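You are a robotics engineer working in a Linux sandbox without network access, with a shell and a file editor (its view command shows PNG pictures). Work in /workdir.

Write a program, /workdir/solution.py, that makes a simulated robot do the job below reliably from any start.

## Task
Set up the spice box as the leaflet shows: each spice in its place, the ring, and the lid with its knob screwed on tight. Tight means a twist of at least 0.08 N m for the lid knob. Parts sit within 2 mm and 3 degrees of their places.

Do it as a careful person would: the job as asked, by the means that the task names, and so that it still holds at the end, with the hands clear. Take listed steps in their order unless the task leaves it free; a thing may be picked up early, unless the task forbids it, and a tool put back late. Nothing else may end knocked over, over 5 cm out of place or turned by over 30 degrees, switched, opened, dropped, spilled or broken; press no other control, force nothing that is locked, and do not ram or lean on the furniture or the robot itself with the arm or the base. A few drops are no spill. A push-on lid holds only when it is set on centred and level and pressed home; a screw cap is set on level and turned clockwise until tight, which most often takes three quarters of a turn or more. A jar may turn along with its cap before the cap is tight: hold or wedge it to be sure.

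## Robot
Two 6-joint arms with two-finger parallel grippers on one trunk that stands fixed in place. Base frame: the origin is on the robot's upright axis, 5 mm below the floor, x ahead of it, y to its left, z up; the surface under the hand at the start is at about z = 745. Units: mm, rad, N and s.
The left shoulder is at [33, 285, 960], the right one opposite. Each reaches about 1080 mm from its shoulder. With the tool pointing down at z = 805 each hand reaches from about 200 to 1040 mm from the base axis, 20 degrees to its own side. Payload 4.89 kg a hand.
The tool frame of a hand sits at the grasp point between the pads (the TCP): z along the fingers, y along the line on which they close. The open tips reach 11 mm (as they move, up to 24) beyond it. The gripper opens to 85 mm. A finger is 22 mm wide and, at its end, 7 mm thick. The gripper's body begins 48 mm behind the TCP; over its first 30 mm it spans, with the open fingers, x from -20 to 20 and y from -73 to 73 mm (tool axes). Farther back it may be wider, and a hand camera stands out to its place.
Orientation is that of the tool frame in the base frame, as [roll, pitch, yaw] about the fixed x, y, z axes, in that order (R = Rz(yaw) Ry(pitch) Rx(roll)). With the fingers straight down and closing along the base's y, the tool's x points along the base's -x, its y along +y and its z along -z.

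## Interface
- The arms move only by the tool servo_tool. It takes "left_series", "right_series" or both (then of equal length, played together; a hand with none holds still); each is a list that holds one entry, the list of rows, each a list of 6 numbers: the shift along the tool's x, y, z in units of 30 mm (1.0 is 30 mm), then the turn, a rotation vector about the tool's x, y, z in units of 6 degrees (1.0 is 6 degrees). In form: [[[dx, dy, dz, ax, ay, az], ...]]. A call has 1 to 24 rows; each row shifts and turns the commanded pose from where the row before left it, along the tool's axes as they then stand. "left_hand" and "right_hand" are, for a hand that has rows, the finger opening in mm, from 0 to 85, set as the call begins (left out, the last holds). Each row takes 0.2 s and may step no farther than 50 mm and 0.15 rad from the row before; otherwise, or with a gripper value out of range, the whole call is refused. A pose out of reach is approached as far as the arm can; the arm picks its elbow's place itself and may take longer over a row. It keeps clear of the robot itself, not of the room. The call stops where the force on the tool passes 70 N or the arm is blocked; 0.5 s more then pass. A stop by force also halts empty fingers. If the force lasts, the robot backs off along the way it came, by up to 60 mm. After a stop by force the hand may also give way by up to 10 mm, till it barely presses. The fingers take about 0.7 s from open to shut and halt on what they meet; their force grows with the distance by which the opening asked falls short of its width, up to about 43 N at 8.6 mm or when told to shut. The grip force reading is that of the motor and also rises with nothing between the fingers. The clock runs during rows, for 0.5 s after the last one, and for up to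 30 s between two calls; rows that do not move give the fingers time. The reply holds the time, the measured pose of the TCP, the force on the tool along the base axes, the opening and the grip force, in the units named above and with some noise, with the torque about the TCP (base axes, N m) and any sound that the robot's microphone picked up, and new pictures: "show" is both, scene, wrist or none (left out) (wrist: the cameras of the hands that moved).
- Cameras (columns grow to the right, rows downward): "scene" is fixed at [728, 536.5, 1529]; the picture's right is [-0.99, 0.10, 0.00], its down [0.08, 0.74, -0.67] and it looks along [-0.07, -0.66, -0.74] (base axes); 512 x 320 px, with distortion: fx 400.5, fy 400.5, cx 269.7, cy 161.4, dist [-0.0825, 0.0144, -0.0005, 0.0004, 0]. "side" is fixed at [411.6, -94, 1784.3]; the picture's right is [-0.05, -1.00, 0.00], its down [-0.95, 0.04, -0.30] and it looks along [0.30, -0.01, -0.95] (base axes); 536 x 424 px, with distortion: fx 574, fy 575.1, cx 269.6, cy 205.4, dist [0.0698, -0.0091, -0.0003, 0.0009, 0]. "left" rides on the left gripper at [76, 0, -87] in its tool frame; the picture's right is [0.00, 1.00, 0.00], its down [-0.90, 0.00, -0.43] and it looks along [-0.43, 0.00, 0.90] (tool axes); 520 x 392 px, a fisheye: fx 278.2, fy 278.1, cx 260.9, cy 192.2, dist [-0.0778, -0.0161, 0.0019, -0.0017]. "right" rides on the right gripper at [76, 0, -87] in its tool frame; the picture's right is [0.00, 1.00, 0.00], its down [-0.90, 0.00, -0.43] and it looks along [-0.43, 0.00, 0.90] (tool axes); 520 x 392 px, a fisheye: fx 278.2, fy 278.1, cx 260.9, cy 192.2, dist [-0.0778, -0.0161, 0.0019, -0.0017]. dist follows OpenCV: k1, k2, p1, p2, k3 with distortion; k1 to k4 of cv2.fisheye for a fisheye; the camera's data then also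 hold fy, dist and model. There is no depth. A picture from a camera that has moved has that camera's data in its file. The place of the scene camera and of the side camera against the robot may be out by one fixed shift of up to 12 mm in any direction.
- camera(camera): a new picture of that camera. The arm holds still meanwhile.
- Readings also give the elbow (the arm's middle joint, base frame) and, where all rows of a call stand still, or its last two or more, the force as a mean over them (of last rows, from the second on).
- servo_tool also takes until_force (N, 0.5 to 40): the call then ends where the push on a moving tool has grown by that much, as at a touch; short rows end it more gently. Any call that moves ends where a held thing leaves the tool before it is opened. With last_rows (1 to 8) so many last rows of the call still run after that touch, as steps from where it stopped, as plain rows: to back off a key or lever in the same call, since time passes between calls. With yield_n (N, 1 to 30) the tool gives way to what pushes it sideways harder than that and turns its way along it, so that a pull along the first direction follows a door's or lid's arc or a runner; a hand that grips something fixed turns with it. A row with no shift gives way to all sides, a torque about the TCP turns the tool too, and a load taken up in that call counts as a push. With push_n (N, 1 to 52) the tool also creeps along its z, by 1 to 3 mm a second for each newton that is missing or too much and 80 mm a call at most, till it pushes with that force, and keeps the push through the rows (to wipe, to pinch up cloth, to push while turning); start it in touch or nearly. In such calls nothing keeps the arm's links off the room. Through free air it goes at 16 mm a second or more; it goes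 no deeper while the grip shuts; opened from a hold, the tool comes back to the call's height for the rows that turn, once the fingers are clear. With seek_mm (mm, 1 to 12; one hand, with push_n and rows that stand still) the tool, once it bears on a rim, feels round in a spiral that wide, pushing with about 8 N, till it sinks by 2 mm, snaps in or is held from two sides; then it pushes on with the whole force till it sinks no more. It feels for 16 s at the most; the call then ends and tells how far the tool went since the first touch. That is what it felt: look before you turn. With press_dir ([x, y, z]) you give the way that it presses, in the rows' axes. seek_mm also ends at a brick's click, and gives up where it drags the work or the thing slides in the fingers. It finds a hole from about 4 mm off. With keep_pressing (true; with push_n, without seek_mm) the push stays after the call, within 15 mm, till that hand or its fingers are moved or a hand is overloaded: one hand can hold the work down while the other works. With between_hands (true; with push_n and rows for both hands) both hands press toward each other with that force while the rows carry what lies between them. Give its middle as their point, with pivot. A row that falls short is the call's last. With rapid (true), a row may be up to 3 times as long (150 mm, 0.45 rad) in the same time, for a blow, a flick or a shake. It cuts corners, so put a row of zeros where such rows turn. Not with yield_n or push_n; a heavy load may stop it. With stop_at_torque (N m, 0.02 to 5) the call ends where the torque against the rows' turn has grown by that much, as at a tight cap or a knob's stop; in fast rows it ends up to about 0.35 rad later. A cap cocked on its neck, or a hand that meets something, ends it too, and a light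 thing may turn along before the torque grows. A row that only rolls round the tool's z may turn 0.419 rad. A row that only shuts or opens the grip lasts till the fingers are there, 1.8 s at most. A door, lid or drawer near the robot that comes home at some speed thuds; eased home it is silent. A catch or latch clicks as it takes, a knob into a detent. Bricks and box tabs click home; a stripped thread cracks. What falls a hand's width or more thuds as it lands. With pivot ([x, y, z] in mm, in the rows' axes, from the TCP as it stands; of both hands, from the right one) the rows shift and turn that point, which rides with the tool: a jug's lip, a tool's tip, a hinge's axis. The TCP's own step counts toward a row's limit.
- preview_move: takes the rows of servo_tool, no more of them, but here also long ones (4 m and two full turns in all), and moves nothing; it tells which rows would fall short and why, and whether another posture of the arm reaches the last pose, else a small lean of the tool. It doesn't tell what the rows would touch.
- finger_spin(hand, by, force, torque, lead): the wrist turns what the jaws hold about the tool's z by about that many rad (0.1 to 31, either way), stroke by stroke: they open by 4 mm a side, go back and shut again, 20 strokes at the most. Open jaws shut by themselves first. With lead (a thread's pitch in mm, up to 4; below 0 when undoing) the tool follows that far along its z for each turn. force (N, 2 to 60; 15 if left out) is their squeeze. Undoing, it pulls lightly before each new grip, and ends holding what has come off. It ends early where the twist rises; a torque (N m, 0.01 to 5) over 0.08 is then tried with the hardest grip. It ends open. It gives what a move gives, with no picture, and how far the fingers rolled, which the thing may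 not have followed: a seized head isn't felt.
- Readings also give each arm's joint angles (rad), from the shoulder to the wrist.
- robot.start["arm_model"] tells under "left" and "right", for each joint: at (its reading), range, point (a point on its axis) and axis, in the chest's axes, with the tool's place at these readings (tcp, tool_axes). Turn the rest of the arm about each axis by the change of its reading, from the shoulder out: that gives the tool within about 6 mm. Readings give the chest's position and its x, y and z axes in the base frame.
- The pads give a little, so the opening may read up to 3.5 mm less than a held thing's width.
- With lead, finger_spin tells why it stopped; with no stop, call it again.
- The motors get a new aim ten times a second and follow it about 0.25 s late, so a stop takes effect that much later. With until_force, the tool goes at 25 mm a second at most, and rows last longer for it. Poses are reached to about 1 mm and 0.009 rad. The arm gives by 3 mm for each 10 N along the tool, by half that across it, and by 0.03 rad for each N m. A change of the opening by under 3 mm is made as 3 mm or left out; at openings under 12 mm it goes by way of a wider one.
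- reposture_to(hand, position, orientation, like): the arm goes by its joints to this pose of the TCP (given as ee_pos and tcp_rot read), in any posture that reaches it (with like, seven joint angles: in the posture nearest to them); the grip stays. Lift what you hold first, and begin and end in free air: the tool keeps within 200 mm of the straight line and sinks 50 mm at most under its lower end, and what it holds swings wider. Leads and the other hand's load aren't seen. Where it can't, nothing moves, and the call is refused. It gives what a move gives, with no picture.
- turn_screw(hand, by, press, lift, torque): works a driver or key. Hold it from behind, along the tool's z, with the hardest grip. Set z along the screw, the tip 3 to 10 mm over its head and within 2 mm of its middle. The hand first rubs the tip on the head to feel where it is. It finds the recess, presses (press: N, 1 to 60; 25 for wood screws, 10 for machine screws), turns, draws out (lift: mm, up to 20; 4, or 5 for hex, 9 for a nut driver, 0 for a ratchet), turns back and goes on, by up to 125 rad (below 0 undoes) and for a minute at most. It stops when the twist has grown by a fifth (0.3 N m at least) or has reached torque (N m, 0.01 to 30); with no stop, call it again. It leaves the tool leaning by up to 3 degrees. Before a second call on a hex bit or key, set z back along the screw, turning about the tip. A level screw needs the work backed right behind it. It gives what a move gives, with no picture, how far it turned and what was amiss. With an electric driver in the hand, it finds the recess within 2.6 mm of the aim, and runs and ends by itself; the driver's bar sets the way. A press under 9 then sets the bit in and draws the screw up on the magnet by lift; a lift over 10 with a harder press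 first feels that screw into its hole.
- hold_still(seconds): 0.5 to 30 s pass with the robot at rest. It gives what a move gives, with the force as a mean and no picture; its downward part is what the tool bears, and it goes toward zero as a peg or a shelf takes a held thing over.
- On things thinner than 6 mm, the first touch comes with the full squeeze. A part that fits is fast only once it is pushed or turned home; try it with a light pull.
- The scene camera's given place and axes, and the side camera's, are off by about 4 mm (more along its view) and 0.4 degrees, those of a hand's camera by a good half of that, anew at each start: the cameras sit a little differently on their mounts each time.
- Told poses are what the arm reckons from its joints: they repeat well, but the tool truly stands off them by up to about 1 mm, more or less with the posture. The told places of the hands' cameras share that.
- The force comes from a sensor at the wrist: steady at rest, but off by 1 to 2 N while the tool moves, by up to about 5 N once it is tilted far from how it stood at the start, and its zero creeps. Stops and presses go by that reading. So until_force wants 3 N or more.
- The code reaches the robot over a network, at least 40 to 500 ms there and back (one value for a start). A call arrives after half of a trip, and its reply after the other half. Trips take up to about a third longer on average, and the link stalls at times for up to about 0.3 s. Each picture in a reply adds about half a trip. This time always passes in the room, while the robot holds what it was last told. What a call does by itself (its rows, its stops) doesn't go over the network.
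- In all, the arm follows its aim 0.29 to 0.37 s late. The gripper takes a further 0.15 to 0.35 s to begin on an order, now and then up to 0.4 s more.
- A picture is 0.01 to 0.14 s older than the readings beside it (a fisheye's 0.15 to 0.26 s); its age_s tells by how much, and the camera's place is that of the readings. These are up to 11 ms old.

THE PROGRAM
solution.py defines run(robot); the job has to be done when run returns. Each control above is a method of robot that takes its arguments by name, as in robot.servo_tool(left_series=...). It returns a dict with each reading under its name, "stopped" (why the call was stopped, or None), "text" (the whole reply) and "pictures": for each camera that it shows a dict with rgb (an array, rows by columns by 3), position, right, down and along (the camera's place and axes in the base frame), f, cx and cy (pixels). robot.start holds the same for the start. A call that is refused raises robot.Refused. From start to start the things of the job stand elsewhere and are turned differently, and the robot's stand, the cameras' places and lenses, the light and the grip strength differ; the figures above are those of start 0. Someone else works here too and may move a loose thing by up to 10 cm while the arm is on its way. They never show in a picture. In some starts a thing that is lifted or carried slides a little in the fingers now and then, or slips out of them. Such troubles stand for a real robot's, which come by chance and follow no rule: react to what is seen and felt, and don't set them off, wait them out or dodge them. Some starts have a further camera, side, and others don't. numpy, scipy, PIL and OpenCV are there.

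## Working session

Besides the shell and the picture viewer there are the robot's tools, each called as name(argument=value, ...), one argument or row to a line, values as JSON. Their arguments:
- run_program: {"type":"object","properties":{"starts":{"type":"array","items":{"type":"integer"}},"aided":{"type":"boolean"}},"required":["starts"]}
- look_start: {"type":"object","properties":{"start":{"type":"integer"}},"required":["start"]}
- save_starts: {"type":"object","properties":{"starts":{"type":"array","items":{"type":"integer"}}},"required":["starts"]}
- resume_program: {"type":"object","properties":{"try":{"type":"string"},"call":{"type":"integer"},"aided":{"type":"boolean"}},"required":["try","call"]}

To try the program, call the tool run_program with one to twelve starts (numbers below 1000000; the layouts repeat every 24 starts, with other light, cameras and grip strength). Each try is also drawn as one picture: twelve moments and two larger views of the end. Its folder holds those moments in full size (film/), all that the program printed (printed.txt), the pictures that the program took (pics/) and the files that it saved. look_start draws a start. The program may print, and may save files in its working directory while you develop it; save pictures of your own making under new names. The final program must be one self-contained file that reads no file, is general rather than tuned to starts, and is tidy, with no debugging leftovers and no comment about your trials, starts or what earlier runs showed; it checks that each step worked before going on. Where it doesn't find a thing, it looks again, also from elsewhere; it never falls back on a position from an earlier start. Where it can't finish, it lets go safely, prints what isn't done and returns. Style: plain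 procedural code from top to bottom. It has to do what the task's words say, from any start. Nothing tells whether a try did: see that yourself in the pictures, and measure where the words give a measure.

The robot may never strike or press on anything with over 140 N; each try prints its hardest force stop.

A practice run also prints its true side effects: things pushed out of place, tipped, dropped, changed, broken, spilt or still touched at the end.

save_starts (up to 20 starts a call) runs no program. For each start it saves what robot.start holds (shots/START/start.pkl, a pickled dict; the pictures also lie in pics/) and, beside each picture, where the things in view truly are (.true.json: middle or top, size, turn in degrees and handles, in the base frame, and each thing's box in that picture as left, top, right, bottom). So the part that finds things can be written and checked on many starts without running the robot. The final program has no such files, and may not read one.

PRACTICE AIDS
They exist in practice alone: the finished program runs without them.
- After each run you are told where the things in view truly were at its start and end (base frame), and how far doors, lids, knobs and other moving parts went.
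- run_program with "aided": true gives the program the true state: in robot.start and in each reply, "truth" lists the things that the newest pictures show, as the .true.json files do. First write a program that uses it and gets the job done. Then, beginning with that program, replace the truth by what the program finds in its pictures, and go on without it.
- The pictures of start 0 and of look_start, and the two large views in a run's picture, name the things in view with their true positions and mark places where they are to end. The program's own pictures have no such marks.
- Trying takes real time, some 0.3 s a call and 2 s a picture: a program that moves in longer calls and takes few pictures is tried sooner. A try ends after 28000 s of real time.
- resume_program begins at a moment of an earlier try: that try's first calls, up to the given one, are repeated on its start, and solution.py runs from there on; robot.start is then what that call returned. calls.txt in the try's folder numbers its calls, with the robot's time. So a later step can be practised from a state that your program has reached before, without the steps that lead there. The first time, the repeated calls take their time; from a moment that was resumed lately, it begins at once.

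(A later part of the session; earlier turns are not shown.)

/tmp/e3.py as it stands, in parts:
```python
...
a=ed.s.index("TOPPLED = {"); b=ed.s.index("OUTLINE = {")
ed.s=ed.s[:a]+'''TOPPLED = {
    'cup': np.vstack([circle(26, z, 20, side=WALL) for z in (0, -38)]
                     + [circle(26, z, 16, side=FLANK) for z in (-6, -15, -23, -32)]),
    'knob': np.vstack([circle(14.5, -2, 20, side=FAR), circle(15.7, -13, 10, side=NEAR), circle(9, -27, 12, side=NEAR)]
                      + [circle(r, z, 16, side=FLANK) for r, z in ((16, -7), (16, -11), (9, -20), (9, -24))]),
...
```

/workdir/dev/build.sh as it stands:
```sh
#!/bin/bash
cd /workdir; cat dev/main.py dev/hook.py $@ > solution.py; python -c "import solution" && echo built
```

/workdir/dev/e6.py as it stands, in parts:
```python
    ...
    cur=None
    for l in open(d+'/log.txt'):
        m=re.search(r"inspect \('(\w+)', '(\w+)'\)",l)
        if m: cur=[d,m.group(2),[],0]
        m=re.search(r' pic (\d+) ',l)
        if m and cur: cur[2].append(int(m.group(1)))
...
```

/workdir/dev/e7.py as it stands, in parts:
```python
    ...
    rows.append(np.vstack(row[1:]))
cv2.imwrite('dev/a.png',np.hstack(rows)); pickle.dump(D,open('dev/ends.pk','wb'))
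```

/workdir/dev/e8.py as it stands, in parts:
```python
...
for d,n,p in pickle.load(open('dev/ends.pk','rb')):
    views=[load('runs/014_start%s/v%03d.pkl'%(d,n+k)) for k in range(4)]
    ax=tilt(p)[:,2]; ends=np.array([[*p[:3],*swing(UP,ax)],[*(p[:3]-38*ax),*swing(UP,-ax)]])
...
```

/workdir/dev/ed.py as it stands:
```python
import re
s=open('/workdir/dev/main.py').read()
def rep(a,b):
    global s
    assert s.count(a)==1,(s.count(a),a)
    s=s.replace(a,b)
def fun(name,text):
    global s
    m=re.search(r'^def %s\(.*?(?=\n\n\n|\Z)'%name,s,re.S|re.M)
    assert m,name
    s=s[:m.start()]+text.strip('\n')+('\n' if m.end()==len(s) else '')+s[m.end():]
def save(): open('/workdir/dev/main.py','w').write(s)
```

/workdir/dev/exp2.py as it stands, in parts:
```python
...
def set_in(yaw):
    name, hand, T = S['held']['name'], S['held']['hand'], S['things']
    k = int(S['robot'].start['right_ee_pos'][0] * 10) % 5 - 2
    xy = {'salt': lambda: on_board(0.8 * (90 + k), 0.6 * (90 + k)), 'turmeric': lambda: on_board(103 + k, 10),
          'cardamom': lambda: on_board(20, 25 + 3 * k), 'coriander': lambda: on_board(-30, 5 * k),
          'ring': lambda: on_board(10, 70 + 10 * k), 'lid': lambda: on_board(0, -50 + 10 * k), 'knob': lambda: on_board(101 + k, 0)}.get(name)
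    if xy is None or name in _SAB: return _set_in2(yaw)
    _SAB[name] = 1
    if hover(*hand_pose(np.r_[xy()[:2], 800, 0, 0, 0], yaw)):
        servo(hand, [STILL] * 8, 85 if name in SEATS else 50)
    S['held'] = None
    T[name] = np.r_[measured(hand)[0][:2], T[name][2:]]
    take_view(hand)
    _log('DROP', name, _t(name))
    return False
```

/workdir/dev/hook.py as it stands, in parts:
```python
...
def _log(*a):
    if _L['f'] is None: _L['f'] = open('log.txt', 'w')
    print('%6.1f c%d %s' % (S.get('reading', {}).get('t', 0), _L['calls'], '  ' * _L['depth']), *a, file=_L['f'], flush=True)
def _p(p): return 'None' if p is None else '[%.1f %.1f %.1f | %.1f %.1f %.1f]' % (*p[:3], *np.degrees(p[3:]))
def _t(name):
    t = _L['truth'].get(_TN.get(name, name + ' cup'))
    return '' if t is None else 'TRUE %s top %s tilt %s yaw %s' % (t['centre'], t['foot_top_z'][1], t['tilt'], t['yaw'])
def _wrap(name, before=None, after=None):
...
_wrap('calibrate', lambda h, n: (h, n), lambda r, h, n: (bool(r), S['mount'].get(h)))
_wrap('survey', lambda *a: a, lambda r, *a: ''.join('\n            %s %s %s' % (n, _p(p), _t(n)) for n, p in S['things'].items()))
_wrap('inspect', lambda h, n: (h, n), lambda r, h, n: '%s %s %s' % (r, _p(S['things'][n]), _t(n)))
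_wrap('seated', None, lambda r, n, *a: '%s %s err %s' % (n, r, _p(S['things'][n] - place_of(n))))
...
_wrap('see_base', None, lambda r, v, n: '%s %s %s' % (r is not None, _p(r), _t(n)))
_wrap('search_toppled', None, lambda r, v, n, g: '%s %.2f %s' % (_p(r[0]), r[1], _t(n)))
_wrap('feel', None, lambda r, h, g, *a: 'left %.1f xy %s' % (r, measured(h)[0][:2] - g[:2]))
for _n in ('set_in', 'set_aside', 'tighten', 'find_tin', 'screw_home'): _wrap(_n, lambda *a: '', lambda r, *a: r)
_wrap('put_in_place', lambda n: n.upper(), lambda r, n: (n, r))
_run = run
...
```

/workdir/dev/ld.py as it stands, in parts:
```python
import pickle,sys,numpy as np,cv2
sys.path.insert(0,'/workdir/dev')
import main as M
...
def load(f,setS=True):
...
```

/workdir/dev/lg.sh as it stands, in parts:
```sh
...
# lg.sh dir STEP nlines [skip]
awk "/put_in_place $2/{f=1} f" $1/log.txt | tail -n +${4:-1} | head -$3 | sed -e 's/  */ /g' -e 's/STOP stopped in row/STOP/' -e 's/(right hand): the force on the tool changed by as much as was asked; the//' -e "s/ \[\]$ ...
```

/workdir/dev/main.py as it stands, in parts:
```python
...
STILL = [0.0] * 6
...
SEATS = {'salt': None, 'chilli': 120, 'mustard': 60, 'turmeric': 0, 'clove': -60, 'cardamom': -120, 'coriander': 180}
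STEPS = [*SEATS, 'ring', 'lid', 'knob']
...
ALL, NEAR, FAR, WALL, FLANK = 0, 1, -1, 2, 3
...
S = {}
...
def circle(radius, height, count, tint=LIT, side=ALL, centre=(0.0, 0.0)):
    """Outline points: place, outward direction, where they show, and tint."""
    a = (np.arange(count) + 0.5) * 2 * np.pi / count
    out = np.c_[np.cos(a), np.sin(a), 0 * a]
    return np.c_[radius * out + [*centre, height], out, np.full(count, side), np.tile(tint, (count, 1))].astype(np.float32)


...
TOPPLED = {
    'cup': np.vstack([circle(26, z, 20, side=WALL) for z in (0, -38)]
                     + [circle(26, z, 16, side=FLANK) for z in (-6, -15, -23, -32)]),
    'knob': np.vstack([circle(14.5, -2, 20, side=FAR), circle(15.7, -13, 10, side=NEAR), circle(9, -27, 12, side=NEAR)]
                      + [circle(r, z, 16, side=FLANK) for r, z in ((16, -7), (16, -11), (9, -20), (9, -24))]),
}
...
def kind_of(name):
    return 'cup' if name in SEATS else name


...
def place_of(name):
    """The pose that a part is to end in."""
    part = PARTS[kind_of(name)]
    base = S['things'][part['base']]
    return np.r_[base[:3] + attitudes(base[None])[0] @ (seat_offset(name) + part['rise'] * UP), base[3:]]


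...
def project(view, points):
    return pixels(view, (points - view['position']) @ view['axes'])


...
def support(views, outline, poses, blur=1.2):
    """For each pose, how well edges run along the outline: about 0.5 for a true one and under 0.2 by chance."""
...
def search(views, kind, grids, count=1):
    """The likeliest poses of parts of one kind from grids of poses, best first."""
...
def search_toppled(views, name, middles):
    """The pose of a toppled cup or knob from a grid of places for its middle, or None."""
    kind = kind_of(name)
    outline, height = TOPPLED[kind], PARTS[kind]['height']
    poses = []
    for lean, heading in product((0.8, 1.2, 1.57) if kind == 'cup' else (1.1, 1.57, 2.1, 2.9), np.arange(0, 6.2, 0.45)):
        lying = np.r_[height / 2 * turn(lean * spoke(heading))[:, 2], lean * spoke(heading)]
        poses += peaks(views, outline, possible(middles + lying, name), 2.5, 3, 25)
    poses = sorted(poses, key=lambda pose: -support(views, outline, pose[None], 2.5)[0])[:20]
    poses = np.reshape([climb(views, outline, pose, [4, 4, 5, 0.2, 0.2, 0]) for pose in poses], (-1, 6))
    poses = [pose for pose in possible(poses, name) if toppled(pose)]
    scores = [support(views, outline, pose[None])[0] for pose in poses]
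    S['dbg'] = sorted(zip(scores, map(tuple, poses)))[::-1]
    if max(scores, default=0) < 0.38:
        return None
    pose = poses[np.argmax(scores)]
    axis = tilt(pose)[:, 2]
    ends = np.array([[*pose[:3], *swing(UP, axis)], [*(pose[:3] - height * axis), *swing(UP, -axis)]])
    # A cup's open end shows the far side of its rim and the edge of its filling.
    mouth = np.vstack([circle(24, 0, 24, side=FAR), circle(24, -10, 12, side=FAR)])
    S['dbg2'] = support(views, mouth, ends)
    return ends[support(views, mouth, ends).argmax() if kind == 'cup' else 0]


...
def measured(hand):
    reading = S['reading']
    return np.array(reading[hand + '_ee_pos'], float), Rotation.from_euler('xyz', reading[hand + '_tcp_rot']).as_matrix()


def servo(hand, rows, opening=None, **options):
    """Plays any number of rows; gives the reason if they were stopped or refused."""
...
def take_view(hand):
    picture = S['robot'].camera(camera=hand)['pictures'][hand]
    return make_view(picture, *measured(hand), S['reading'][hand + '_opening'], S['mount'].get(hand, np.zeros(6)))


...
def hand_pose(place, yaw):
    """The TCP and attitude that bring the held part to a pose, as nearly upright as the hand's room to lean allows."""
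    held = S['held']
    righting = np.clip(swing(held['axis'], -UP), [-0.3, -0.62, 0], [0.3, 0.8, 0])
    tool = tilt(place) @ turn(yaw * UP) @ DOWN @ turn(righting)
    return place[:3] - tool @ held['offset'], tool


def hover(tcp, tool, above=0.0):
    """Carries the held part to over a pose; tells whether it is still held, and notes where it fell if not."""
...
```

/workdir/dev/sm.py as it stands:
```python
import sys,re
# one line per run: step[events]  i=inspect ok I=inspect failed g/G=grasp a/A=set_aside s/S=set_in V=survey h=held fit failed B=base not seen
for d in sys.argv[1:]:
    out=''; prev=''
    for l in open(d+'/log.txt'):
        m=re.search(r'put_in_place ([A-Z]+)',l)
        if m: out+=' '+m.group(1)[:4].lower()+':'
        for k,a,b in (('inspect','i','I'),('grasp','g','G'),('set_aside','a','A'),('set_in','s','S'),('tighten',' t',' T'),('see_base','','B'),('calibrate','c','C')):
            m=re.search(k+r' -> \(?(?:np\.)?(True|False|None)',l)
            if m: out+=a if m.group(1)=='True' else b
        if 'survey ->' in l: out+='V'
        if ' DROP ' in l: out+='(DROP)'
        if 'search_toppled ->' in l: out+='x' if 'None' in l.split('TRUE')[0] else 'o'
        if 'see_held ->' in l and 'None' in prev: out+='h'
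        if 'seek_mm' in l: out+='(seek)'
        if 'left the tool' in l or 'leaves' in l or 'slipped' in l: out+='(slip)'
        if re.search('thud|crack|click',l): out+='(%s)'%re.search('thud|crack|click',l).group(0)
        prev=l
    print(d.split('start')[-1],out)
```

```bash
cd /workdir && cat > dev/p3.py <<'EOF'
from ed import *
rep("    S['dbg'] = sorted(zip(scores, map(tuple, poses)))[::-1]\n","")
rep('''    # A cup's open end shows the far side of its rim and the edge of its filling.
    mouth = np.vstack([circle(24, 0, 24, side=FAR), circle(24, -10, 12, side=FAR)])
    S['dbg2'] = support(views, mouth, ends)
    return ends[support(views, mouth, ends).argmax() if kind == 'cup' else 0]
''','''    # A cup's open end shows the far side of its rim and the edge of its filling; an unseen end is likelier than a plain one.
    mouth = support(views, np.vstack([circle(24, -1, 24, side=FAR), circle(24, -10, 24, side=FAR)]), ends)
    return ends[np.where(mouth == 0, 0.08, mouth).argmax() if kind == 'cup' else 0]
''')
save()
EOF
cd dev && python p3.py && cd .. && python - <<'EOF'
s=open('dev/hook.py').read()
s=s.replace("""lambda r, v, n, g: '%s %.2f %s' % (_p(r[0]), r[1], _t(n)))""","""lambda r, v, n, g: '%s %.2f %s' % (_p(r), 0 if r is None else support(v, TOPPLED[kind_of(n)], r[None])[0], _t(n)))""")
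s=s.replace("""_wrap('inspect', lambda h, n: (h, n), lambda r, h, n:""","""_wrap('inspect', lambda h, n, *a: (h, n), lambda r, h, n, *a:""")
s=s.replace("""for n, p in S['things'].items()))""","""for n, p in r[1].items()))""")
open('dev/hook.py','w').write(s)
EOF
cat > dev/exp3.py <<'EOF'

_set_in2 = set_in
_SAB = {}
def set_in(yaw):
    name, hand, T = S['held']['name'], S['held']['hand'], S['things']
    rng = _SAB.setdefault('rng', np.random.default_rng(int(S['robot'].start['right_ee_pos'][0] * 10) + _SEED))
    _SAB[name] = _SAB.get(name, 0) + 1
    if _SAB[name] > (1 if name in SEATS else _NDROP) or (name in SEATS and rng.random() > _PCUP): return _set_in2(yaw)
    way = (place_of(name) - T[name])[:2]; L = np.linalg.norm(way)
    d = L - rng.uniform(70, 135) if name in SEATS else L - rng.uniform(60, 140) if name == 'knob' else rng.uniform(10, 150)
    xy = T[name][:2] + way / L * np.clip(d, 0, L)
    if hover(*hand_pose(np.r_[xy, 800, 0, 0, 0], yaw)):
        servo(hand, [STILL] * 8, 70 if name in SEATS else 50 if name == 'knob' else 24)
    S['held'] = None
    T[name] = np.r_[measured(hand)[0][:2], T[name][2:]]
    take_view(hand)
    _log('DROP', name, xy, _t(name))
    return False
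EOF
cat > dev/mkres.py <<'EOF'
# mkres.py STEP rundirs... -> dev/res.py : restores the state at the start of STEP
import sys,re,pickle,base64
step=sys.argv[1]; D={}
for d in sys.argv[2:]:
    for l in open(d+'/log.txt'):
        m=re.search(r' pic (\d+) ',l)
        if m: n=int(m.group(1))
        if 'put_in_place '+step.upper() in l:
            x=pickle.load(open('%s/v%03d.pkl'%(d,n),'rb')); D[tuple(x['state']['right_ee_pos'])]=x['S']; print(d,l.split()[1]); break
open('dev/res.py','w').write('''
import base64 as _b
_D = _pk.loads(_b.b64decode(%r))
def find_tin():
    k = min(_D, key=lambda k: np.linalg.norm(np.array(k) - S['reading']['right_ee_pos']))
    S.update(_D[k]); S['aim'] = {}
    for n in STEPS[:STEPS.index(%r)]: S['done'].add(n); S['things'][n] = place_of(n)
    return True
'''%(base64.b64encode(pickle.dumps(D)),step))
EOF
python dev/mkres.py ring runs/012_*; echo "_SEED, _NDROP, _PCUP = 0, 2, 0.5" > dev/par.py; bash dev/build.sh dev/exp3.py dev/res.py dev/par.py; wc -l runs/012_start48/calls.txt; tail -1 runs/012_start48/log.txt | cut -c1-60
```

```text
runs/012_start48 c256
runs/012_start49 c215
runs/012_start50 c194
runs/012_start51 c213
runs/012_start52 c208
runs/012_start53 c231
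runs/012_start54 c188
runs/012_start55 c272
built
420 runs/012_start48/calls.txt
 864.7 c419  inspect -> True [718.8 -159.2 815.6 | 0.1 0.1 2
```

resume_program(
  try="012_start50",
  call=194,
  aided=true,
)

```text
start 50: the program ran to its end; ended at 907 s after 329 calls; force stops 0; side effects: none; picture: runs/016_start50/film.png
truly, at the start (base frame, mm): spice tin middle [652.0, -285.0, 775.0], turned -104.0 degrees; salt cup middle [947.0, -44.0, 765.0], turned -117.0 degrees; turmeric cup middle [827.0, -271.0, 768.0], turned 76.0 degrees; mustard cup middle [767.0, -519.0, 768.0], turned 76.0 degrees; chilli cup middle [871.0, -14.0, 768.0], turned 77.0 degrees; coriander cup middle [722.0, -605.0, 768.0], turned -7.0 degrees; cardamom cup middle [848.0, -188.0, 768.0], turned 76.0 degrees; clove cup middle [787.0, -436.0, 768.0], turned 76.0 degrees; sealing ring middle [709.0, -52.0, 755.0], turned 76.0 degrees; glazed lid middle [595.0, -518.0, 766.0], turned 76.0 degrees; lid knob middle [794.0, -376.0, 763.0], turned 162.0 degrees; napkin middle [862.0, 167.0, 765.0], its own corners [[973.0, 99.0, 740.0], [860.0, 155.0, 740.0], [786.0, 128.0, 740.0], [911.0, 260.0, 742.0]], 20% lying open; spice board middle [702.0, -297.0, 744.0], turned -104.0 degrees; pump cover middle [705.0, 425.0, 752.0], turned 77.0 degrees; pump impeller middle [622.0, 444.0, 755.0], turned 97.0 degrees
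truly, at the end (base frame, mm): spice tin middle [653.0, -285.0, 775.0], turned -104.0 degrees; salt cup middle [653.0, -285.0, 772.0], turned -107.0 degrees; turmeric cup middle [714.0, -300.0, 772.0], turned 76.0 degrees; mustard cup middle [697.0, -238.0, 772.0], turned 137.0 degrees; chilli cup middle [635.0, -224.0, 772.0], turned 16.0 degrees; coriander cup middle [591.0, -270.0, 772.0], turned -7.0 degrees; cardamom cup middle [609.0, -330.0, 772.0], turned 136.0 degrees; clove cup middle [670.0, -346.0, 772.0], turned 48.0 degrees; sealing ring middle [653.0, -285.0, 800.0], turned 74.0 degrees; glazed lid middle [653.0, -285.0, 807.0], turned 77.0 degrees; lid knob middle [653.0, -285.0, 825.0], turned 134.0 degrees; pump impeller middle [622.0, 444.0, 755.0], turned 97.0 degrees; pump cover middle [705.0, 425.0, 752.0], turned 77.0 degrees; spice board middle [703.0, -297.0, 744.0], turned -104.0 degrees; spray arm middle [667.0, 639.0, 747.0], turned -103.0 degrees
The spice box is set up.
```

resume_program(
  try="012_start54",
  call=188,
  aided=true,
)

```text
start 54: the program ran to its end; ended at 825 s after 255 calls; force stops 0; side effects: none; picture: runs/017_start54/film.png
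truly, at the start (base frame, mm): spice tin middle [664.0, -138.0, 774.0], turned -96.0 degrees; salt cup middle [829.0, 67.0, 767.0], turned 159.0 degrees; turmeric cup middle [830.0, -112.0, 767.0], turned -155.0 degrees; mustard cup middle [809.0, -355.0, 767.0], turned 84.0 degrees; chilli cup middle [897.0, 167.0, 767.0], turned -111.0 degrees; coriander cup middle [831.0, -473.0, 767.0], turned 176.0 degrees; cardamom cup middle [845.0, -17.0, 767.0], turned 84.0 degrees; clove cup middle [818.0, -270.0, 767.0], turned 84.0 degrees; sealing ring middle [646.0, 99.0, 754.0], turned 82.0 degrees; glazed lid middle [620.0, -448.0, 765.0], turned -84.0 degrees; lid knob middle [796.0, -202.0, 762.0], turned 19.0 degrees; spice board middle [716.0, -144.0, 743.0], turned -96.0 degrees; napkin middle [814.0, 337.0, 764.0], its own corners [[932.0, 283.0, 739.0], [813.0, 325.0, 739.0], [743.0, 289.0, 739.0], [851.0, 436.0, 741.0]], 20% lying open
truly, at the end (base frame, mm): spice tin middle [664.0, -138.0, 774.0], turned -96.0 degrees; salt cup middle [665.0, -138.0, 771.0], turned 158.0 degrees; turmeric cup middle [728.0, -145.0, 771.0], turned -152.0 degrees; mustard cup middle [702.0, -86.0, 771.0], turned 145.0 degrees; chilli cup middle [638.0, -80.0, 771.0], turned 135.0 degrees; coriander cup middle [601.0, -131.0, 771.0], turned 176.0 degrees; cardamom cup middle [627.0, -190.0, 771.0], turned 144.0 degrees; clove cup middle [691.0, -197.0, 771.0], turned 24.0 degrees; sealing ring middle [664.0, -138.0, 799.0], turned 81.0 degrees; glazed lid middle [665.0, -139.0, 806.0], turned -84.0 degrees; lid knob middle [665.0, -139.0, 824.0], turned 25.0 degrees; pump impeller middle [541.0, 583.0, 754.0], turned 104.0 degrees; pump cover middle [626.0, 574.0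, 751.0], turned 84.0 degrees; bearing ring middle [710.0, 565.0, 743.0], turned 84.0 degrees
The spice box is set up.
```

resume_program(
  try="012_start49",
  call=215,
  aided=true,
)

```text
start 49: the program ran to its end; ended at 1281 s after 406 calls; force stops 0; side effects: none; picture: runs/018_start49/film.png
truly, at the start (base frame, mm): spice tin middle [702.0, -115.0, 770.0], turned -102.0 degrees; salt cup middle [914.0, 69.0, 763.0], turned 78.0 degrees; turmeric cup middle [877.0, -97.0, 763.0], turned 78.0 degrees; mustard cup middle [822.0, -346.0, 763.0], turned 78.0 degrees; chilli cup middle [932.0, 152.0, 763.0], turned 78.0 degrees; coriander cup middle [821.0, -473.0, 763.0], turned -107.0 degrees; cardamom cup middle [895.0, -14.0, 763.0], turned 78.0 degrees; clove cup middle [840.0, -263.0, 763.0], turned 78.0 degrees; sealing ring middle [756.0, 157.0, 750.0], turned -109.0 degrees; glazed lid middle [650.0, -349.0, 761.0], turned 78.0 degrees; lid knob middle [864.0, -156.0, 758.0], turned -5.0 degrees; spice board middle [752.0, -126.0, 739.0], turned -102.0 degrees
truly, at the end (base frame, mm): spice tin middle [703.0, -114.0, 770.0], turned -103.0 degrees; salt cup middle [704.0, -114.0, 767.0], turned 34.0 degrees; turmeric cup middle [766.0, -128.0, 767.0], turned 47.0 degrees; mustard cup middle [747.0, -66.0, 767.0], turned 137.0 degrees; chilli cup middle [684.0, -54.0, 767.0], turned 30.0 degrees; coriander cup middle [641.0, -100.0, 767.0], turned -108.0 degrees; cardamom cup middle [660.0, -161.0, 767.0], turned 148.0 degrees; clove cup middle [723.0, -176.0, 767.0], turned 19.0 degrees; sealing ring middle [704.0, -115.0, 795.0], turned -119.0 degrees; glazed lid middle [704.0, -115.0, 802.0], turned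 29.0 degrees; lid knob middle [704.0, -115.0, 820.0], turned 38.0 degrees; pump impeller middle [647.0, 596.0, 750.0], turned 98.0 degrees; pump cover middle [730.0, 579.0, 747.0], turned 78.0 degrees
The spice box is set up.
```

```bash
cd /workdir; for d in runs/01[678]_*; do python dev/sm.py $d; grep -h DROP $d/log.txt | sed -e 's/  */ /g' | cut -c1-150; done
```

```text
50 V ring:ig(DROP)Vig(DROP)Vigsi lid:ig(DROP)Vig(DROP)Vigsi knob:ig(DROP)Vig(DROP)Vigsi T knob:IVoooigaig(seek)si tii
 373.6 c26 DROP ring [ 697.06 -100.52] TRUE [701.0, -95.0, 755.0] top 761.0 tilt 0 yaw 77.0
 419.4 c52 DROP ring [ 689.73 -137.09] TRUE [693.0, -135.0, 784.0] top 821.0 tilt 18 yaw 77.0
 492.6 c95 DROP lid [ 612.58 -445.47] TRUE [612.0, -449.0, 796.0] top 843.0 tilt 18 yaw 76.0
 531.9 c120 DROP lid [ 620.02 -414.61] TRUE [620.0, -419.0, 799.0] top 848.0 tilt 19 yaw 76.0
 601.0 c163 DROP knob [ 704.92 -318.75] TRUE [720.0, -255.0, 823.0] top 837.0 tilt 179 yaw 172.0
 635.8 c188 DROP knob [ 721.06 -254.98] TRUE [725.0, -240.0, 823.0] top 836.0 tilt 180 yaw -179.0
54 V ring:ig(DROP)Vig(DROP)Vigsi lid:ig(DROP)Vig(DROP)Vigsi knob:ig(DROP)Vig(DROP)Vigsi tii
 396.1 c26 DROP ring [648.84 46.92] TRUE [647.0, 47.0, 781.0] top 821.0 tilt 17 yaw 82.0
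 447.7 c51 DROP ring [652.13 -21.58] TRUE [649.0, -21.0, 787.0] top 834.0 tilt 21 yaw 82.0
 532.1 c94 DROP lid [ 639.55 -302.53] TRUE [639.0, -306.0, 795.0] top 848.0 tilt 18 yaw -83.0
 577.2 c119 DROP lid [ 657.75 -170.33] TRUE [657.0, -179.0, 816.0] top 856.0 tilt 11 yaw -83.0
 655.8 c162 DROP knob [ 748.29 -178.52] TRUE [749.0, -179.0, 822.0] top 835.0 tilt 0 yaw 30.0
 694.6 c187 DROP knob [ 736.59 -172.92] TRUE [737.0, -173.0, 822.0] top 836.0 tilt 1 yaw 25.0
49 V ring:ig(DROP)Vig(DROP)Vigsi lid:ig(DROP)Vig(DROP)Vigsi knob:ig(DROP)VxooiGVxxIVxxIVoooighaig(DROP)Vigsi T knob:i tii
 462.6 c25 DROP ring [739.64 75.47] TRUE [742.0, 85.0, 750.0] top 756.0 tilt 0 yaw -110.0
 511.4 c50 DROP ring [715.4 -46.42] TRUE [718.0, -47.0, 791.0] top 844.0 tilt 26 yaw -110.0
 591.4 c93 DROP lid [ 674.5 -236.31] TRUE [673.0, -241.0, 795.0] top 845.0 tilt 20 yaw 77.0
 635.6 c118 DROP lid [ 693.53 -149.54] TRUE [693.0, -154.0, 813.0] top 848.0 tilt 11 yaw 77.0
 714.0 c161 DROP knob [ 800.23 -140.1 ] TRUE [904.0, -166.0, 761.0] top 785.0 tilt 46 yaw -5.0
1048.6 c288 DROP knob [ 757.51 -182.16] TRUE [758.0, -182.0, 818.0] top 831.0 tilt 0 yaw 84.0
```

```bash
cd /workdir && f() { grep -v -E "^ {10,}[a-z]" | sed -e 's/  */ /g' -e "s/ \[\]$//" -e 's/STOP stopped in row/STOP/' -e 's/(right hand): the force on the tool changed by as much as was asked; the//' -e 's/ from \[[^]]*\]//' -e 's/^ *[0-9.]* //' | cut -c1-170; }; awk '/DROP knob/{f++} f>1' runs/016_start50/log.txt | f | grep -v -E "servo r|pic " | head -48; echo; awk '/DROP knob/{f++} f>1' runs/018_start49/log.txt | f | awk '/screw_home/{f=1} f' | head -50 | cut -c1-200
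```

```text
c188 DROP knob [ 721.06 -254.98] TRUE [725.0, -240.0, 823.0] top 836.0 tilt 180 yaw -179.0
c188 survey (1, 'knob')
c202 survey -> 
c202 inspect ('right', 'knob')
c206 fit -> knob [724.9 -239.9 823.2 | 0.0 0.0 0.0] sup [0.48, 0.54]
c206 fit -> lid [651.6 -286.5 809.3 | 0.1 -0.2 -13.6] sup [0.52, 0.5]
c206 inspect -> True [724.9 -239.9 823.2 | 0.0 0.0 0.0] TRUE [725.0, -240.0, 823.0] top 836.0 tilt 180 yaw -179.0
c206 seated -> knob False err [72.4 45.3 -18.1 | -0.0 0.1 13.6]
c206 grasp knob right cost 63.0 yaw -14 op 54 direct True tcp [ 724.89 -239.95 828.78] z [ 0. 0. -1.]
c208 feel -> left 0.1 xy [ 0.31 -0.05]
c209 grasp -> (True, (array([ 0.69, -0. , 9.63]), array([-0., 0., -1.])))
c209 set_in 
c212 fit -> knob [652.5 -284.7 865.9 | -0.0 -0.1 0.0] sup [0.22]
c212 see_held -> [ 0.67 -0.01 9.48] [-0. 0. -1.] op 31.5 TRUE [652.0, -285.0, 865.0] top 878.0 tilt 180 yaw 179.0
c212 fit -> lid [651.0 -285.7 809.6 | -0.2 -0.1 -13.6] sup [0.48]
c212 see_base -> True [651.0 -285.7 809.6 | -0.2 -0.1 -13.6] TRUE [651.0, -286.0, 807.0] top 823.0 tilt 0 yaw 75.0
c214 feel -> left -4.1 xy [ 0.3 -0.5]
c216 set_in -> True
c216 inspect ('right', 'knob')
c220 fit -> knob [652.1 -285.7 838.4 | 0.0 -0.1 -13.6] sup [0.46, 0.56]
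c220 fit -> lid [651.1 -286.5 809.5 | 0.0 0.0 -13.6] sup [0.52, 0.53]
c220 inspect -> True [652.1 -285.7 838.4 | 0.0 -0.1 -13.6] TRUE [652.0, -285.0, 837.0] top 850.0 tilt 180 yaw 179.0
c220 seated -> knob True err [-0.4 -0.5 -2.9 | 0.0 -0.0 0.0]
c220 put_in_place -> ('knob', True)
c220 screw_home 
c220 tighten 
c222 feel -> left 0.1 xy [0.27 0.28]
c231 tighten -> False
c231 put_in_place KNOB
c231 inspect ('right', 'knob')
c235 fit -> knob None sup 
c235 inspect -> False [652.1 -285.7 838.4 | 0.0 -0.1 -13.6] TRUE [713.0, -269.0, 823.0] top 846.0 tilt 69 yaw 6.0
c235 survey (1, 'knob')
c249 survey -> 
c249 search_toppled -> [712.7 -256.5 827.7 | -70.7 -0.7 0.0] 0.57 TRUE [713.0, -269.0, 823.0] top 846.0 tilt 69 yaw 6.0
c249 inspect ('left', 'knob')
c258 search_toppled -> [713.8 -256.2 828.7 | -74.7 2.4 0.0] 0.69 TRUE [713.0, -269.0, 823.0] top 846.0 tilt 69 yaw 6.0
c262 search_toppled -> [713.5 -255.9 829.0 | -74.7 1.5 0.0] 0.68 TRUE [713.0, -269.0, 823.0] top 846.0 tilt 69 yaw 6.0
c262 fit -> lid [651.8 -286.1 811.3 | -0.3 0.0 -13.6] sup [0.52, 0.5]
c262 inspect -> True [713.5 -255.9 829.0 | -74.7 1.5 0.0] TRUE [713.0, -269.0, 823.0] top 846.0 tilt 69 yaw 6.0
c262 seated -> knob False err [61.0 29.3 -12.3 | -74.8 1.6 13.6]
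c262 grasp knob left cost 88.5 yaw -94 op 54 direct False tcp [ 712.89 -258.88 840.94] z [ 0.02 -0.45 -0.89]
c264 servo l {'until_force': 4.5} [ 712.8 -259.3 841.1] yaw -93 F [1.4, -0.5, 0.8] T [0.09, 0.2, -0.1] op 54.5 0.0
c264 feel -> left 0.2 xy [-0.09 -0.42]
c265 servo l {'left_hand': 19.5} [ 712.8 -259.3 841.2] yaw -93 F [1.3, -0.7, 1.1] T [0.14, 0.19, -0.09] op 31.5 31.9
c265 grasp -> (True, (array([8.53, 0. , 9.42]), array([ 0.74, 0. , -0.67])))
c265 set_aside 
c268 fit -> knob [666.3 -102.5 874.0 | 1.3 -1.8 0.0] sup [0.43]

c320 screw_home 
c320 tighten 
c322 servo r {'until_force': 4.5} [ 701.6 -115.1 840.3] yaw 164 F [0.0, -0.4, 0.5] T [0.04, 0.0, 0.03] op 44.5 0.1
c322 feel -> left -0.4 xy [ 0.12 -0.25]
c323 servo r {'right_hand': 19.5} [ 701.7 -115.1 840.4] yaw 165 F [0.1, -0.6, 0.6] T [0.03, -0.01, 0.04] op 31.2 29.9
c324 servo r {'push_n': 11} [ 701.7 -115.1 840.3] yaw 165 F [-3.1, -1.9, 13.2] T [0.04, 0.09, 0.03] op 31.2 30.1
c325 servo r {'push_n': 11, 'stop_at_torque': 0.15} [ 701.8 -114.6 839.6] yaw -129 F [-2.4, -1.4, 10.9] T [0.0, -0.01, 0.05] op 31.2 30.2
c329 servo r {'right_hand': 19.5} [ 701. -115.2 840.8] yaw 164 F [0.1, -0.1, 0.1] T [-0.02, 0.04, 0.02] op 31.5 30.1
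c330 servo r {'push_n': 11} [ 701.1 -115.2 840.7] yaw 164 F [-3.0, -1.3, 12.8] T [-0.04, 0.12, 0.02] op 31.5 30.2
c331 servo r {'push_n': 11, 'stop_at_torque': 0.15} [ 701.4 -115.6 840. ] yaw -130 F [-2.3, -0.9, 10.1] T [-0.06, 0.18, 0.03] op 31.2 29.7
c335 servo r {'right_hand': 19.5} [ 701.5 -115. 841. ] yaw 164 F [-0.1, -0.1, 0.4] T [-0.02, -0.02, 0.02] op 31.5 29.7
c336 servo r {'push_n': 11} [ 701.5 -114.9 841. ] yaw 164 F [-2.7, -1.2, 12.6] T [-0.06, 0.14, 0.02] op 31.5 30.1
c337 servo r {'push_n': 11, 'stop_at_torque': 0.15} [ 701.6 -115.5 840.1] yaw -130 F [0.0, -0.9, 12.5] T [-0.01, 0.02, 0.03] op 31.5 29.6
c341 servo r {'right_hand': 19.5} [ 701.8 -114.8 840.8] yaw 164 F [0.5, 0.7, 0.7] T [-0.09, 0.06, 0.02] op 31.5 29.9
c342 servo r {'push_n': 11} [ 701.9 -114.8 840.7] yaw 164 F [-2.2, -1.1, 10.6] T [-0.05, 0.17, 0.02] op 31.5 29.7
c343 servo r {'push_n': 11, 'stop_at_torque': 0.15} [ 702.3 -114.7 840.2] yaw -33 F [-0.7, 0.2, 1.3] T [-0.05, -0.09, -0.04] op 31.5 30.0 STOP 18 (right hand): the torque
c344 servo r {'push_n': 12, 'keep_pressing': True} [ 702.4 -114.8 840. ] yaw -35 F [-2.4, -1.2, 11.0] T [-0.03, 0.11, 0.15] op 31.5 29.9
c348 servo r {'right_hand': 19.5} [ 701.4 -115.2 840.3] yaw 164 F [-0.1, -0.5, 0.6] T [0.02, -0.02, 0.03] op 31.2 29.7
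c349 servo r {'push_n': 11} [ 701.5 -115.2 840.2] yaw 164 F [-2.8, -1.5, 13.0] T [-0.02, 0.15, 0.03] op 31.2 29.3
c350 servo r {'push_n': 11, 'stop_at_torque': 0.15} [ 702. -114.8 840.2] yaw 159 F [-0.8, -0.5, 1.4] T [0.05, -0.12, -0.04] op 31.2 29.4 STOP 3 (right hand): the torque g
c351 servo r {'push_n': 12, 'keep_pressing': True} [ 702.1 -114.8 840. ] yaw 157 F [-2.6, -1.3, 10.5] T [-0.03, 0.08, 0.16] op 31.2 30.1
c355 servo r {'right_hand': 19.5} [ 702. -115. 840.6] yaw 165 F [-0.6, 0.2, 0.2] T [0.02, -0.04, 0.02] op 31.9 29.7
c356 servo r {'push_n': 11} [ 702.1 -115. 840.5] yaw 165 F [-2.9, -1.1, 10.9] T [-0.02, 0.06, 0.03] op 31.9 29.6
c357 servo r {'push_n': 11, 'stop_at_torque': 0.15} [ 702.5 -114.6 840.5] yaw 161 F [-1.2, 0.4, 1.3] T [-0.09, -0.12, -0.06] op 31.5 30.1 STOP 2 (right hand): the torque 
c358 servo r {'push_n': 12, 'keep_pressing': True} [ 702.6 -114.5 840.4] yaw 158 F [-4.2, -0.6, 12.8] T [-0.09, -0.01, 0.17] op 31.5 29.9
c362 servo r {'right_hand': 19.5} [ 701.8 -115.1 840.4] yaw 165 F [-1.1, 1.9, 0.8] T [0.0, -0.09, 0.03] op 31.9 29.7
c363 servo r {'push_n': 11} [ 701.8 -115.1 840.3] yaw 165 F [-3.6, -0.2, 13.0] T [-0.05, 0.08, 0.03] op 31.9 30.0
c364 servo r {'push_n': 11, 'stop_at_torque': 0.15} [ 702.3 -114.9 840.3] yaw 159 F [-0.6, 0.2, 0.8] T [0.04, -0.04, -0.04] op 31.9 29.7 STOP 3 (right hand): the torque g
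c365 servo r {'push_n': 12, 'keep_pressing': True} [ 702.3 -114.7 840.5] yaw 157 F [-3.0, -0.8, 10.9] T [-0.02, 0.07, 0.16] op 31.9 30.1
c369 servo r {'right_hand': 19.5} [ 701.5 -114.7 840.9] yaw 164 F [0.1, 0.0, 0.0] T [0.06, 0.01, 0.01] op 31.2 29.8
c370 servo r {'push_n': 11} [ 701.6 -114.6 840.9] yaw 164 F [-2.8, -1.6, 12.7] T [0.03, 0.14, 0.01] op 31.2 29.6
c371 servo r {'push_n': 11, 'stop_at_torque': 0.15} [ 702. -114.4 840.8] yaw 153 F [-0.7, 0.5, 0.8] T [-0.04, -0.03, -0.04] op 31.2 30.2 STOP 3 (right hand): the torque g
c372 servo r {'push_n': 12, 'keep_pressing': True} [ 702.2 -114.1 841.1] yaw 150 F [-2.5, -0.8, 10.9] T [-0.12, 0.1, 0.17] op 31.2 30.3
c376 servo r {'right_hand': 44.0} [ 701.2 -115.3 840.2] yaw 164 F [-0.2, -0.1, 0.2] T [-0.02, -0.03, 0.02] op 44.1 0.1
c377 tighten -> False
c377 put_in_place KNOB
c377 inspect ('right', 'knob')
c379 pic 125 right [ 711.6 -160.1 970.8]
c381 pic 126 right [ 701.5 -115.6 930.1]
c381 fit -> knob [703.7 -115.1 833.1 | 0.3 -0.1 -12.1] sup [0.54, 0.58]
c381 fit -> lid [703.7 -115.2 804.4 | 0.2 0.3 -12.1] sup [0.54, 0.54]
c381 inspect -> True [703.7 -115.1 833.1 | 0.3 -0.1 -12.1] TRUE [704.0, -115.0, 820.0] top 834.0 tilt 0 yaw 50.0
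c381 seated -> knob True err [2.3 0.9 -2.7 | 0.0 0.0 0.0]
c381 put_in_place -> ('knob', True)
c381 tighten 
c383 servo r {'until_force': 4.5} [ 702.8 -114.2 839.3] yaw 165 F [-0.4, -0.4, 0.5] T [0.02, -0.03, 0.03] op 44.5 0.1
c383 feel -> left 0.6 xy [0.34 0.65]
c384 servo r {'right_hand': 19.5} [ 702.8 -114.2 839.4] yaw 165 F [0.0, 0.5, 0.6] T [-0.1, -0.02, 0.03] op 31.5 29.3
c385 servo r {'push_n': 11} [ 702.8 -114.1 839.4] yaw 165 F [-2.8, -1.1, 12.8] T [-0.09, 0.12, 0.02] op 31.9 30.8
c386 servo r {'push_n': 11, 'stop_at_torque': 0.15} [ 703. -113.9 839.3] yaw 161 F [-0.6, -0.1, 2.0] T [-0.02, -0.11, -0.04] op 31.9 29.8 STOP 2 (right hand): the torque 
```

```bash
cd /workdir && cat > dev/crop.py <<'EOF'
# crop.py truthname size cols pkl...
import sys; sys.path.insert(0,'/workdir/dev')
from ld import *
n,sz,cols=sys.argv[1],int(sys.argv[2]),int(sys.argv[3]); ims=[]
for f in sys.argv[4:]:
    v=load(f); t=v['truth'].get(n)
    if t is None: continue
    u,w=project(v,np.array([t['centre']],float)); im=(255*(v['rgb']/255)**.65).astype(np.uint8)[...,::-1]
    im=cv2.resize(cv2.getRectSubPix(im,(sz,sz),(float(u[0]),float(w[0]))),(240,240),interpolation=cv2.INTER_CUBIC)[::-1,::-1].copy()
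    cv2.putText(im,'%s %d'%(f[-14:-4],t['tilt']),(2,12),0,.45,(0,255,255),1); ims.append(im)
while len(ims)%cols: ims.append(ims[0]*0)
cv2.imwrite('dev/a.png',np.vstack([np.hstack(ims[i:i+cols]) for i in range(0,len(ims),cols)]))
EOF
grep -E "pic|inspect|DROP|toppled|grasp" runs/016_start50/log.txt | awk '/DROP knob/{f++} f>1' | grep -B2 "inspect ->" | head -8 | cut -c1-80;  grep -E "pic|inspect|DROP|toppled|grasp|feel" runs/018_start49/log.txt | awk '/DROP knob/{f++} f==1' | sed -e 's/  */ /g' | awk '/pic/{p=p" "$4; next} {print p, $0; p=""}' | cut -c1-190
```

```text
 657.1 c204      pic 78 right [ 731.  -284.4  960.8]
 658.7 c206      pic 79 right [ 724.5 -239.8  920.8]
 658.7 c206    inspect -> True [724.9 -239.9 823.2 | 0.0 0.0 0.0] TRUE [725.0, -
--
 678.2 c218      pic 81 right [ 657.3 -330.   976.6]
 679.9 c220      pic 82 right [ 652.3 -285.2  935.7]
 679.9 c220    inspect -> True [652.1 -285.7 838.4 | 0.0 -0.1 -13.6] TRUE [652.0
--
  714.0 c161 DROP knob [ 800.23 -140.1 ] TRUE [904.0, -166.0, 761.0] top 785.0 tilt 46 yaw -5.0
 61 62 63 64 65 66 67  731.9 c175 search_toppled -> None 0.00 TRUE [904.0, -166.0, 761.0] top 785.0 tilt 46 yaw -5.0
  731.9 c175 inspect ('right', 'knob')
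 68 69 70 71  753.8 c183 search_toppled -> [771.4 -58.0 818.8 | -28.7 35.8 0.0] 0.39 TRUE [904.0, -166.0, 761.0] top 785.0 tilt 46 yaw -5.0
 72 73  768.0 c187 search_toppled -> [749.9 -42.6 821.9 | -40.1 23.7 0.0] 0.38 TRUE [904.0, -166.0, 761.0] top 785.0 tilt 46 yaw -5.0
  768.0 c187 inspect -> True [749.9 -42.6 821.9 | -40.1 23.7 0.0] TRUE [904.0, -166.0, 761.0] top 785.0 tilt 46 yaw -5.0
  768.0 c187 grasp knob right cost 75.6 yaw 58 op 54 direct False tcp [748.18 -45.1 830.35] z [-0.13 -0.25 -0.96]
  778.2 c189 feel -> left 0.1 xy [ 0.42 -0.4 ]
  784.1 c192 grasp -> (False, None)
 74 75 76 77 78 79 80  801.5 c206 search_toppled -> None 0.00 TRUE [904.0, -166.0, 761.0] top 785.0 tilt 46 yaw -5.0
  801.5 c206 inspect ('left', 'knob')
 81 82 83 84  825.6 c215 search_toppled -> None 0.00 TRUE [904.0, -166.0, 761.0] top 785.0 tilt 46 yaw -5.0
  825.6 c215 inspect -> False [749.9 -42.6 821.9 | -40.1 23.7 0.0] TRUE [904.0, -166.0, 761.0] top 785.0 tilt 46 yaw -5.0
 85 86 87 88 89 90 91  857.9 c230 search_toppled -> None 0.00 TRUE [904.0, -166.0, 761.0] top 785.0 tilt 46 yaw -5.0
  857.9 c230 inspect ('left', 'knob')
 92 93 94 95  900.2 c239 search_toppled -> None 0.00 TRUE [904.0, -166.0, 761.0] top 785.0 tilt 46 yaw -5.0
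  900.2 c239 inspect -> False [749.9 -42.6 821.9 | -40.1 23.7 0.0] TRUE [904.0, -166.0, 761.0] top 785.0 tilt 46 yaw -5.0
 96 97 98 99 100 101 102  934.1 c254 search_toppled -> [894.7 -172.0 759.9 | 43.8 -73.3 0.0] 0.50 TRUE [904.0, -166.0, 761.0] top 785.0 tilt 46 yaw -5.0
  934.1 c254 inspect ('right', 'knob')
 103 104 105 106  976.7 c262 search_toppled -> [911.2 -171.6 769.7 | 27.5 42.2 -0.0] 0.66 TRUE [904.0, -166.0, 761.0] top 785.0 tilt 46 yaw -5.0
 107 108  992.9 c266 search_toppled -> [911.4 -171.5 769.1 | 27.7 40.7 -0.0] 0.64 TRUE [904.0, -166.0, 761.0] top 785.0 tilt 46 yaw -5.0
  992.9 c266 inspect -> True [911.4 -171.5 769.1 | 27.7 40.7 -0.0] TRUE [904.0, -166.0, 761.0] top 785.0 tilt 46 yaw -5.0
  992.9 c266 grasp knob right cost 103.6 yaw -12 op 54 direct False tcp [ 906.13 -172.31 777.68] z [-0.09 0.33 -0.94]
 1003.7 c268 feel -> left 0.1 xy [-0.33 -0.49]
 1005.6 c269 grasp -> (True, (array([-6.52, 0. , 8.51]), array([-0.59, -0. , -0.81])))
 109 1020.3 c274 feel -> left 0.3 xy [ 0.05 -0.6 ]
 1025.0 c276 inspect ('right', 'knob')
 110 111 1032.5 c281 inspect -> True [807.0 -240.4 770.7 | 0.0 0.0 0.0] TRUE [807.0, -241.0, 758.0] top 771.0 tilt 0 yaw 82.0
 1032.5 c281 grasp knob right cost 0.0 yaw -12 op 54 direct True tcp [ 806.97 -240.42 776.27] z [ 0. 0. -1.]
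 1039.3 c283 feel -> left 0.2 xy [ 0.83 -0.08]
 1041.2 c284 grasp -> (True, (array([ 0.82, -0. , 6.04]), array([ 0., -0., -1.])))
```

```bash
cd /workdir && python dev/crop.py "lid knob" 80 6 runs/016_start50/v0{78,79,80,81,82}.pkl runs/018_start49/v{110,111,112,103,104,125,126}.pkl
```

```text
(no output)
```

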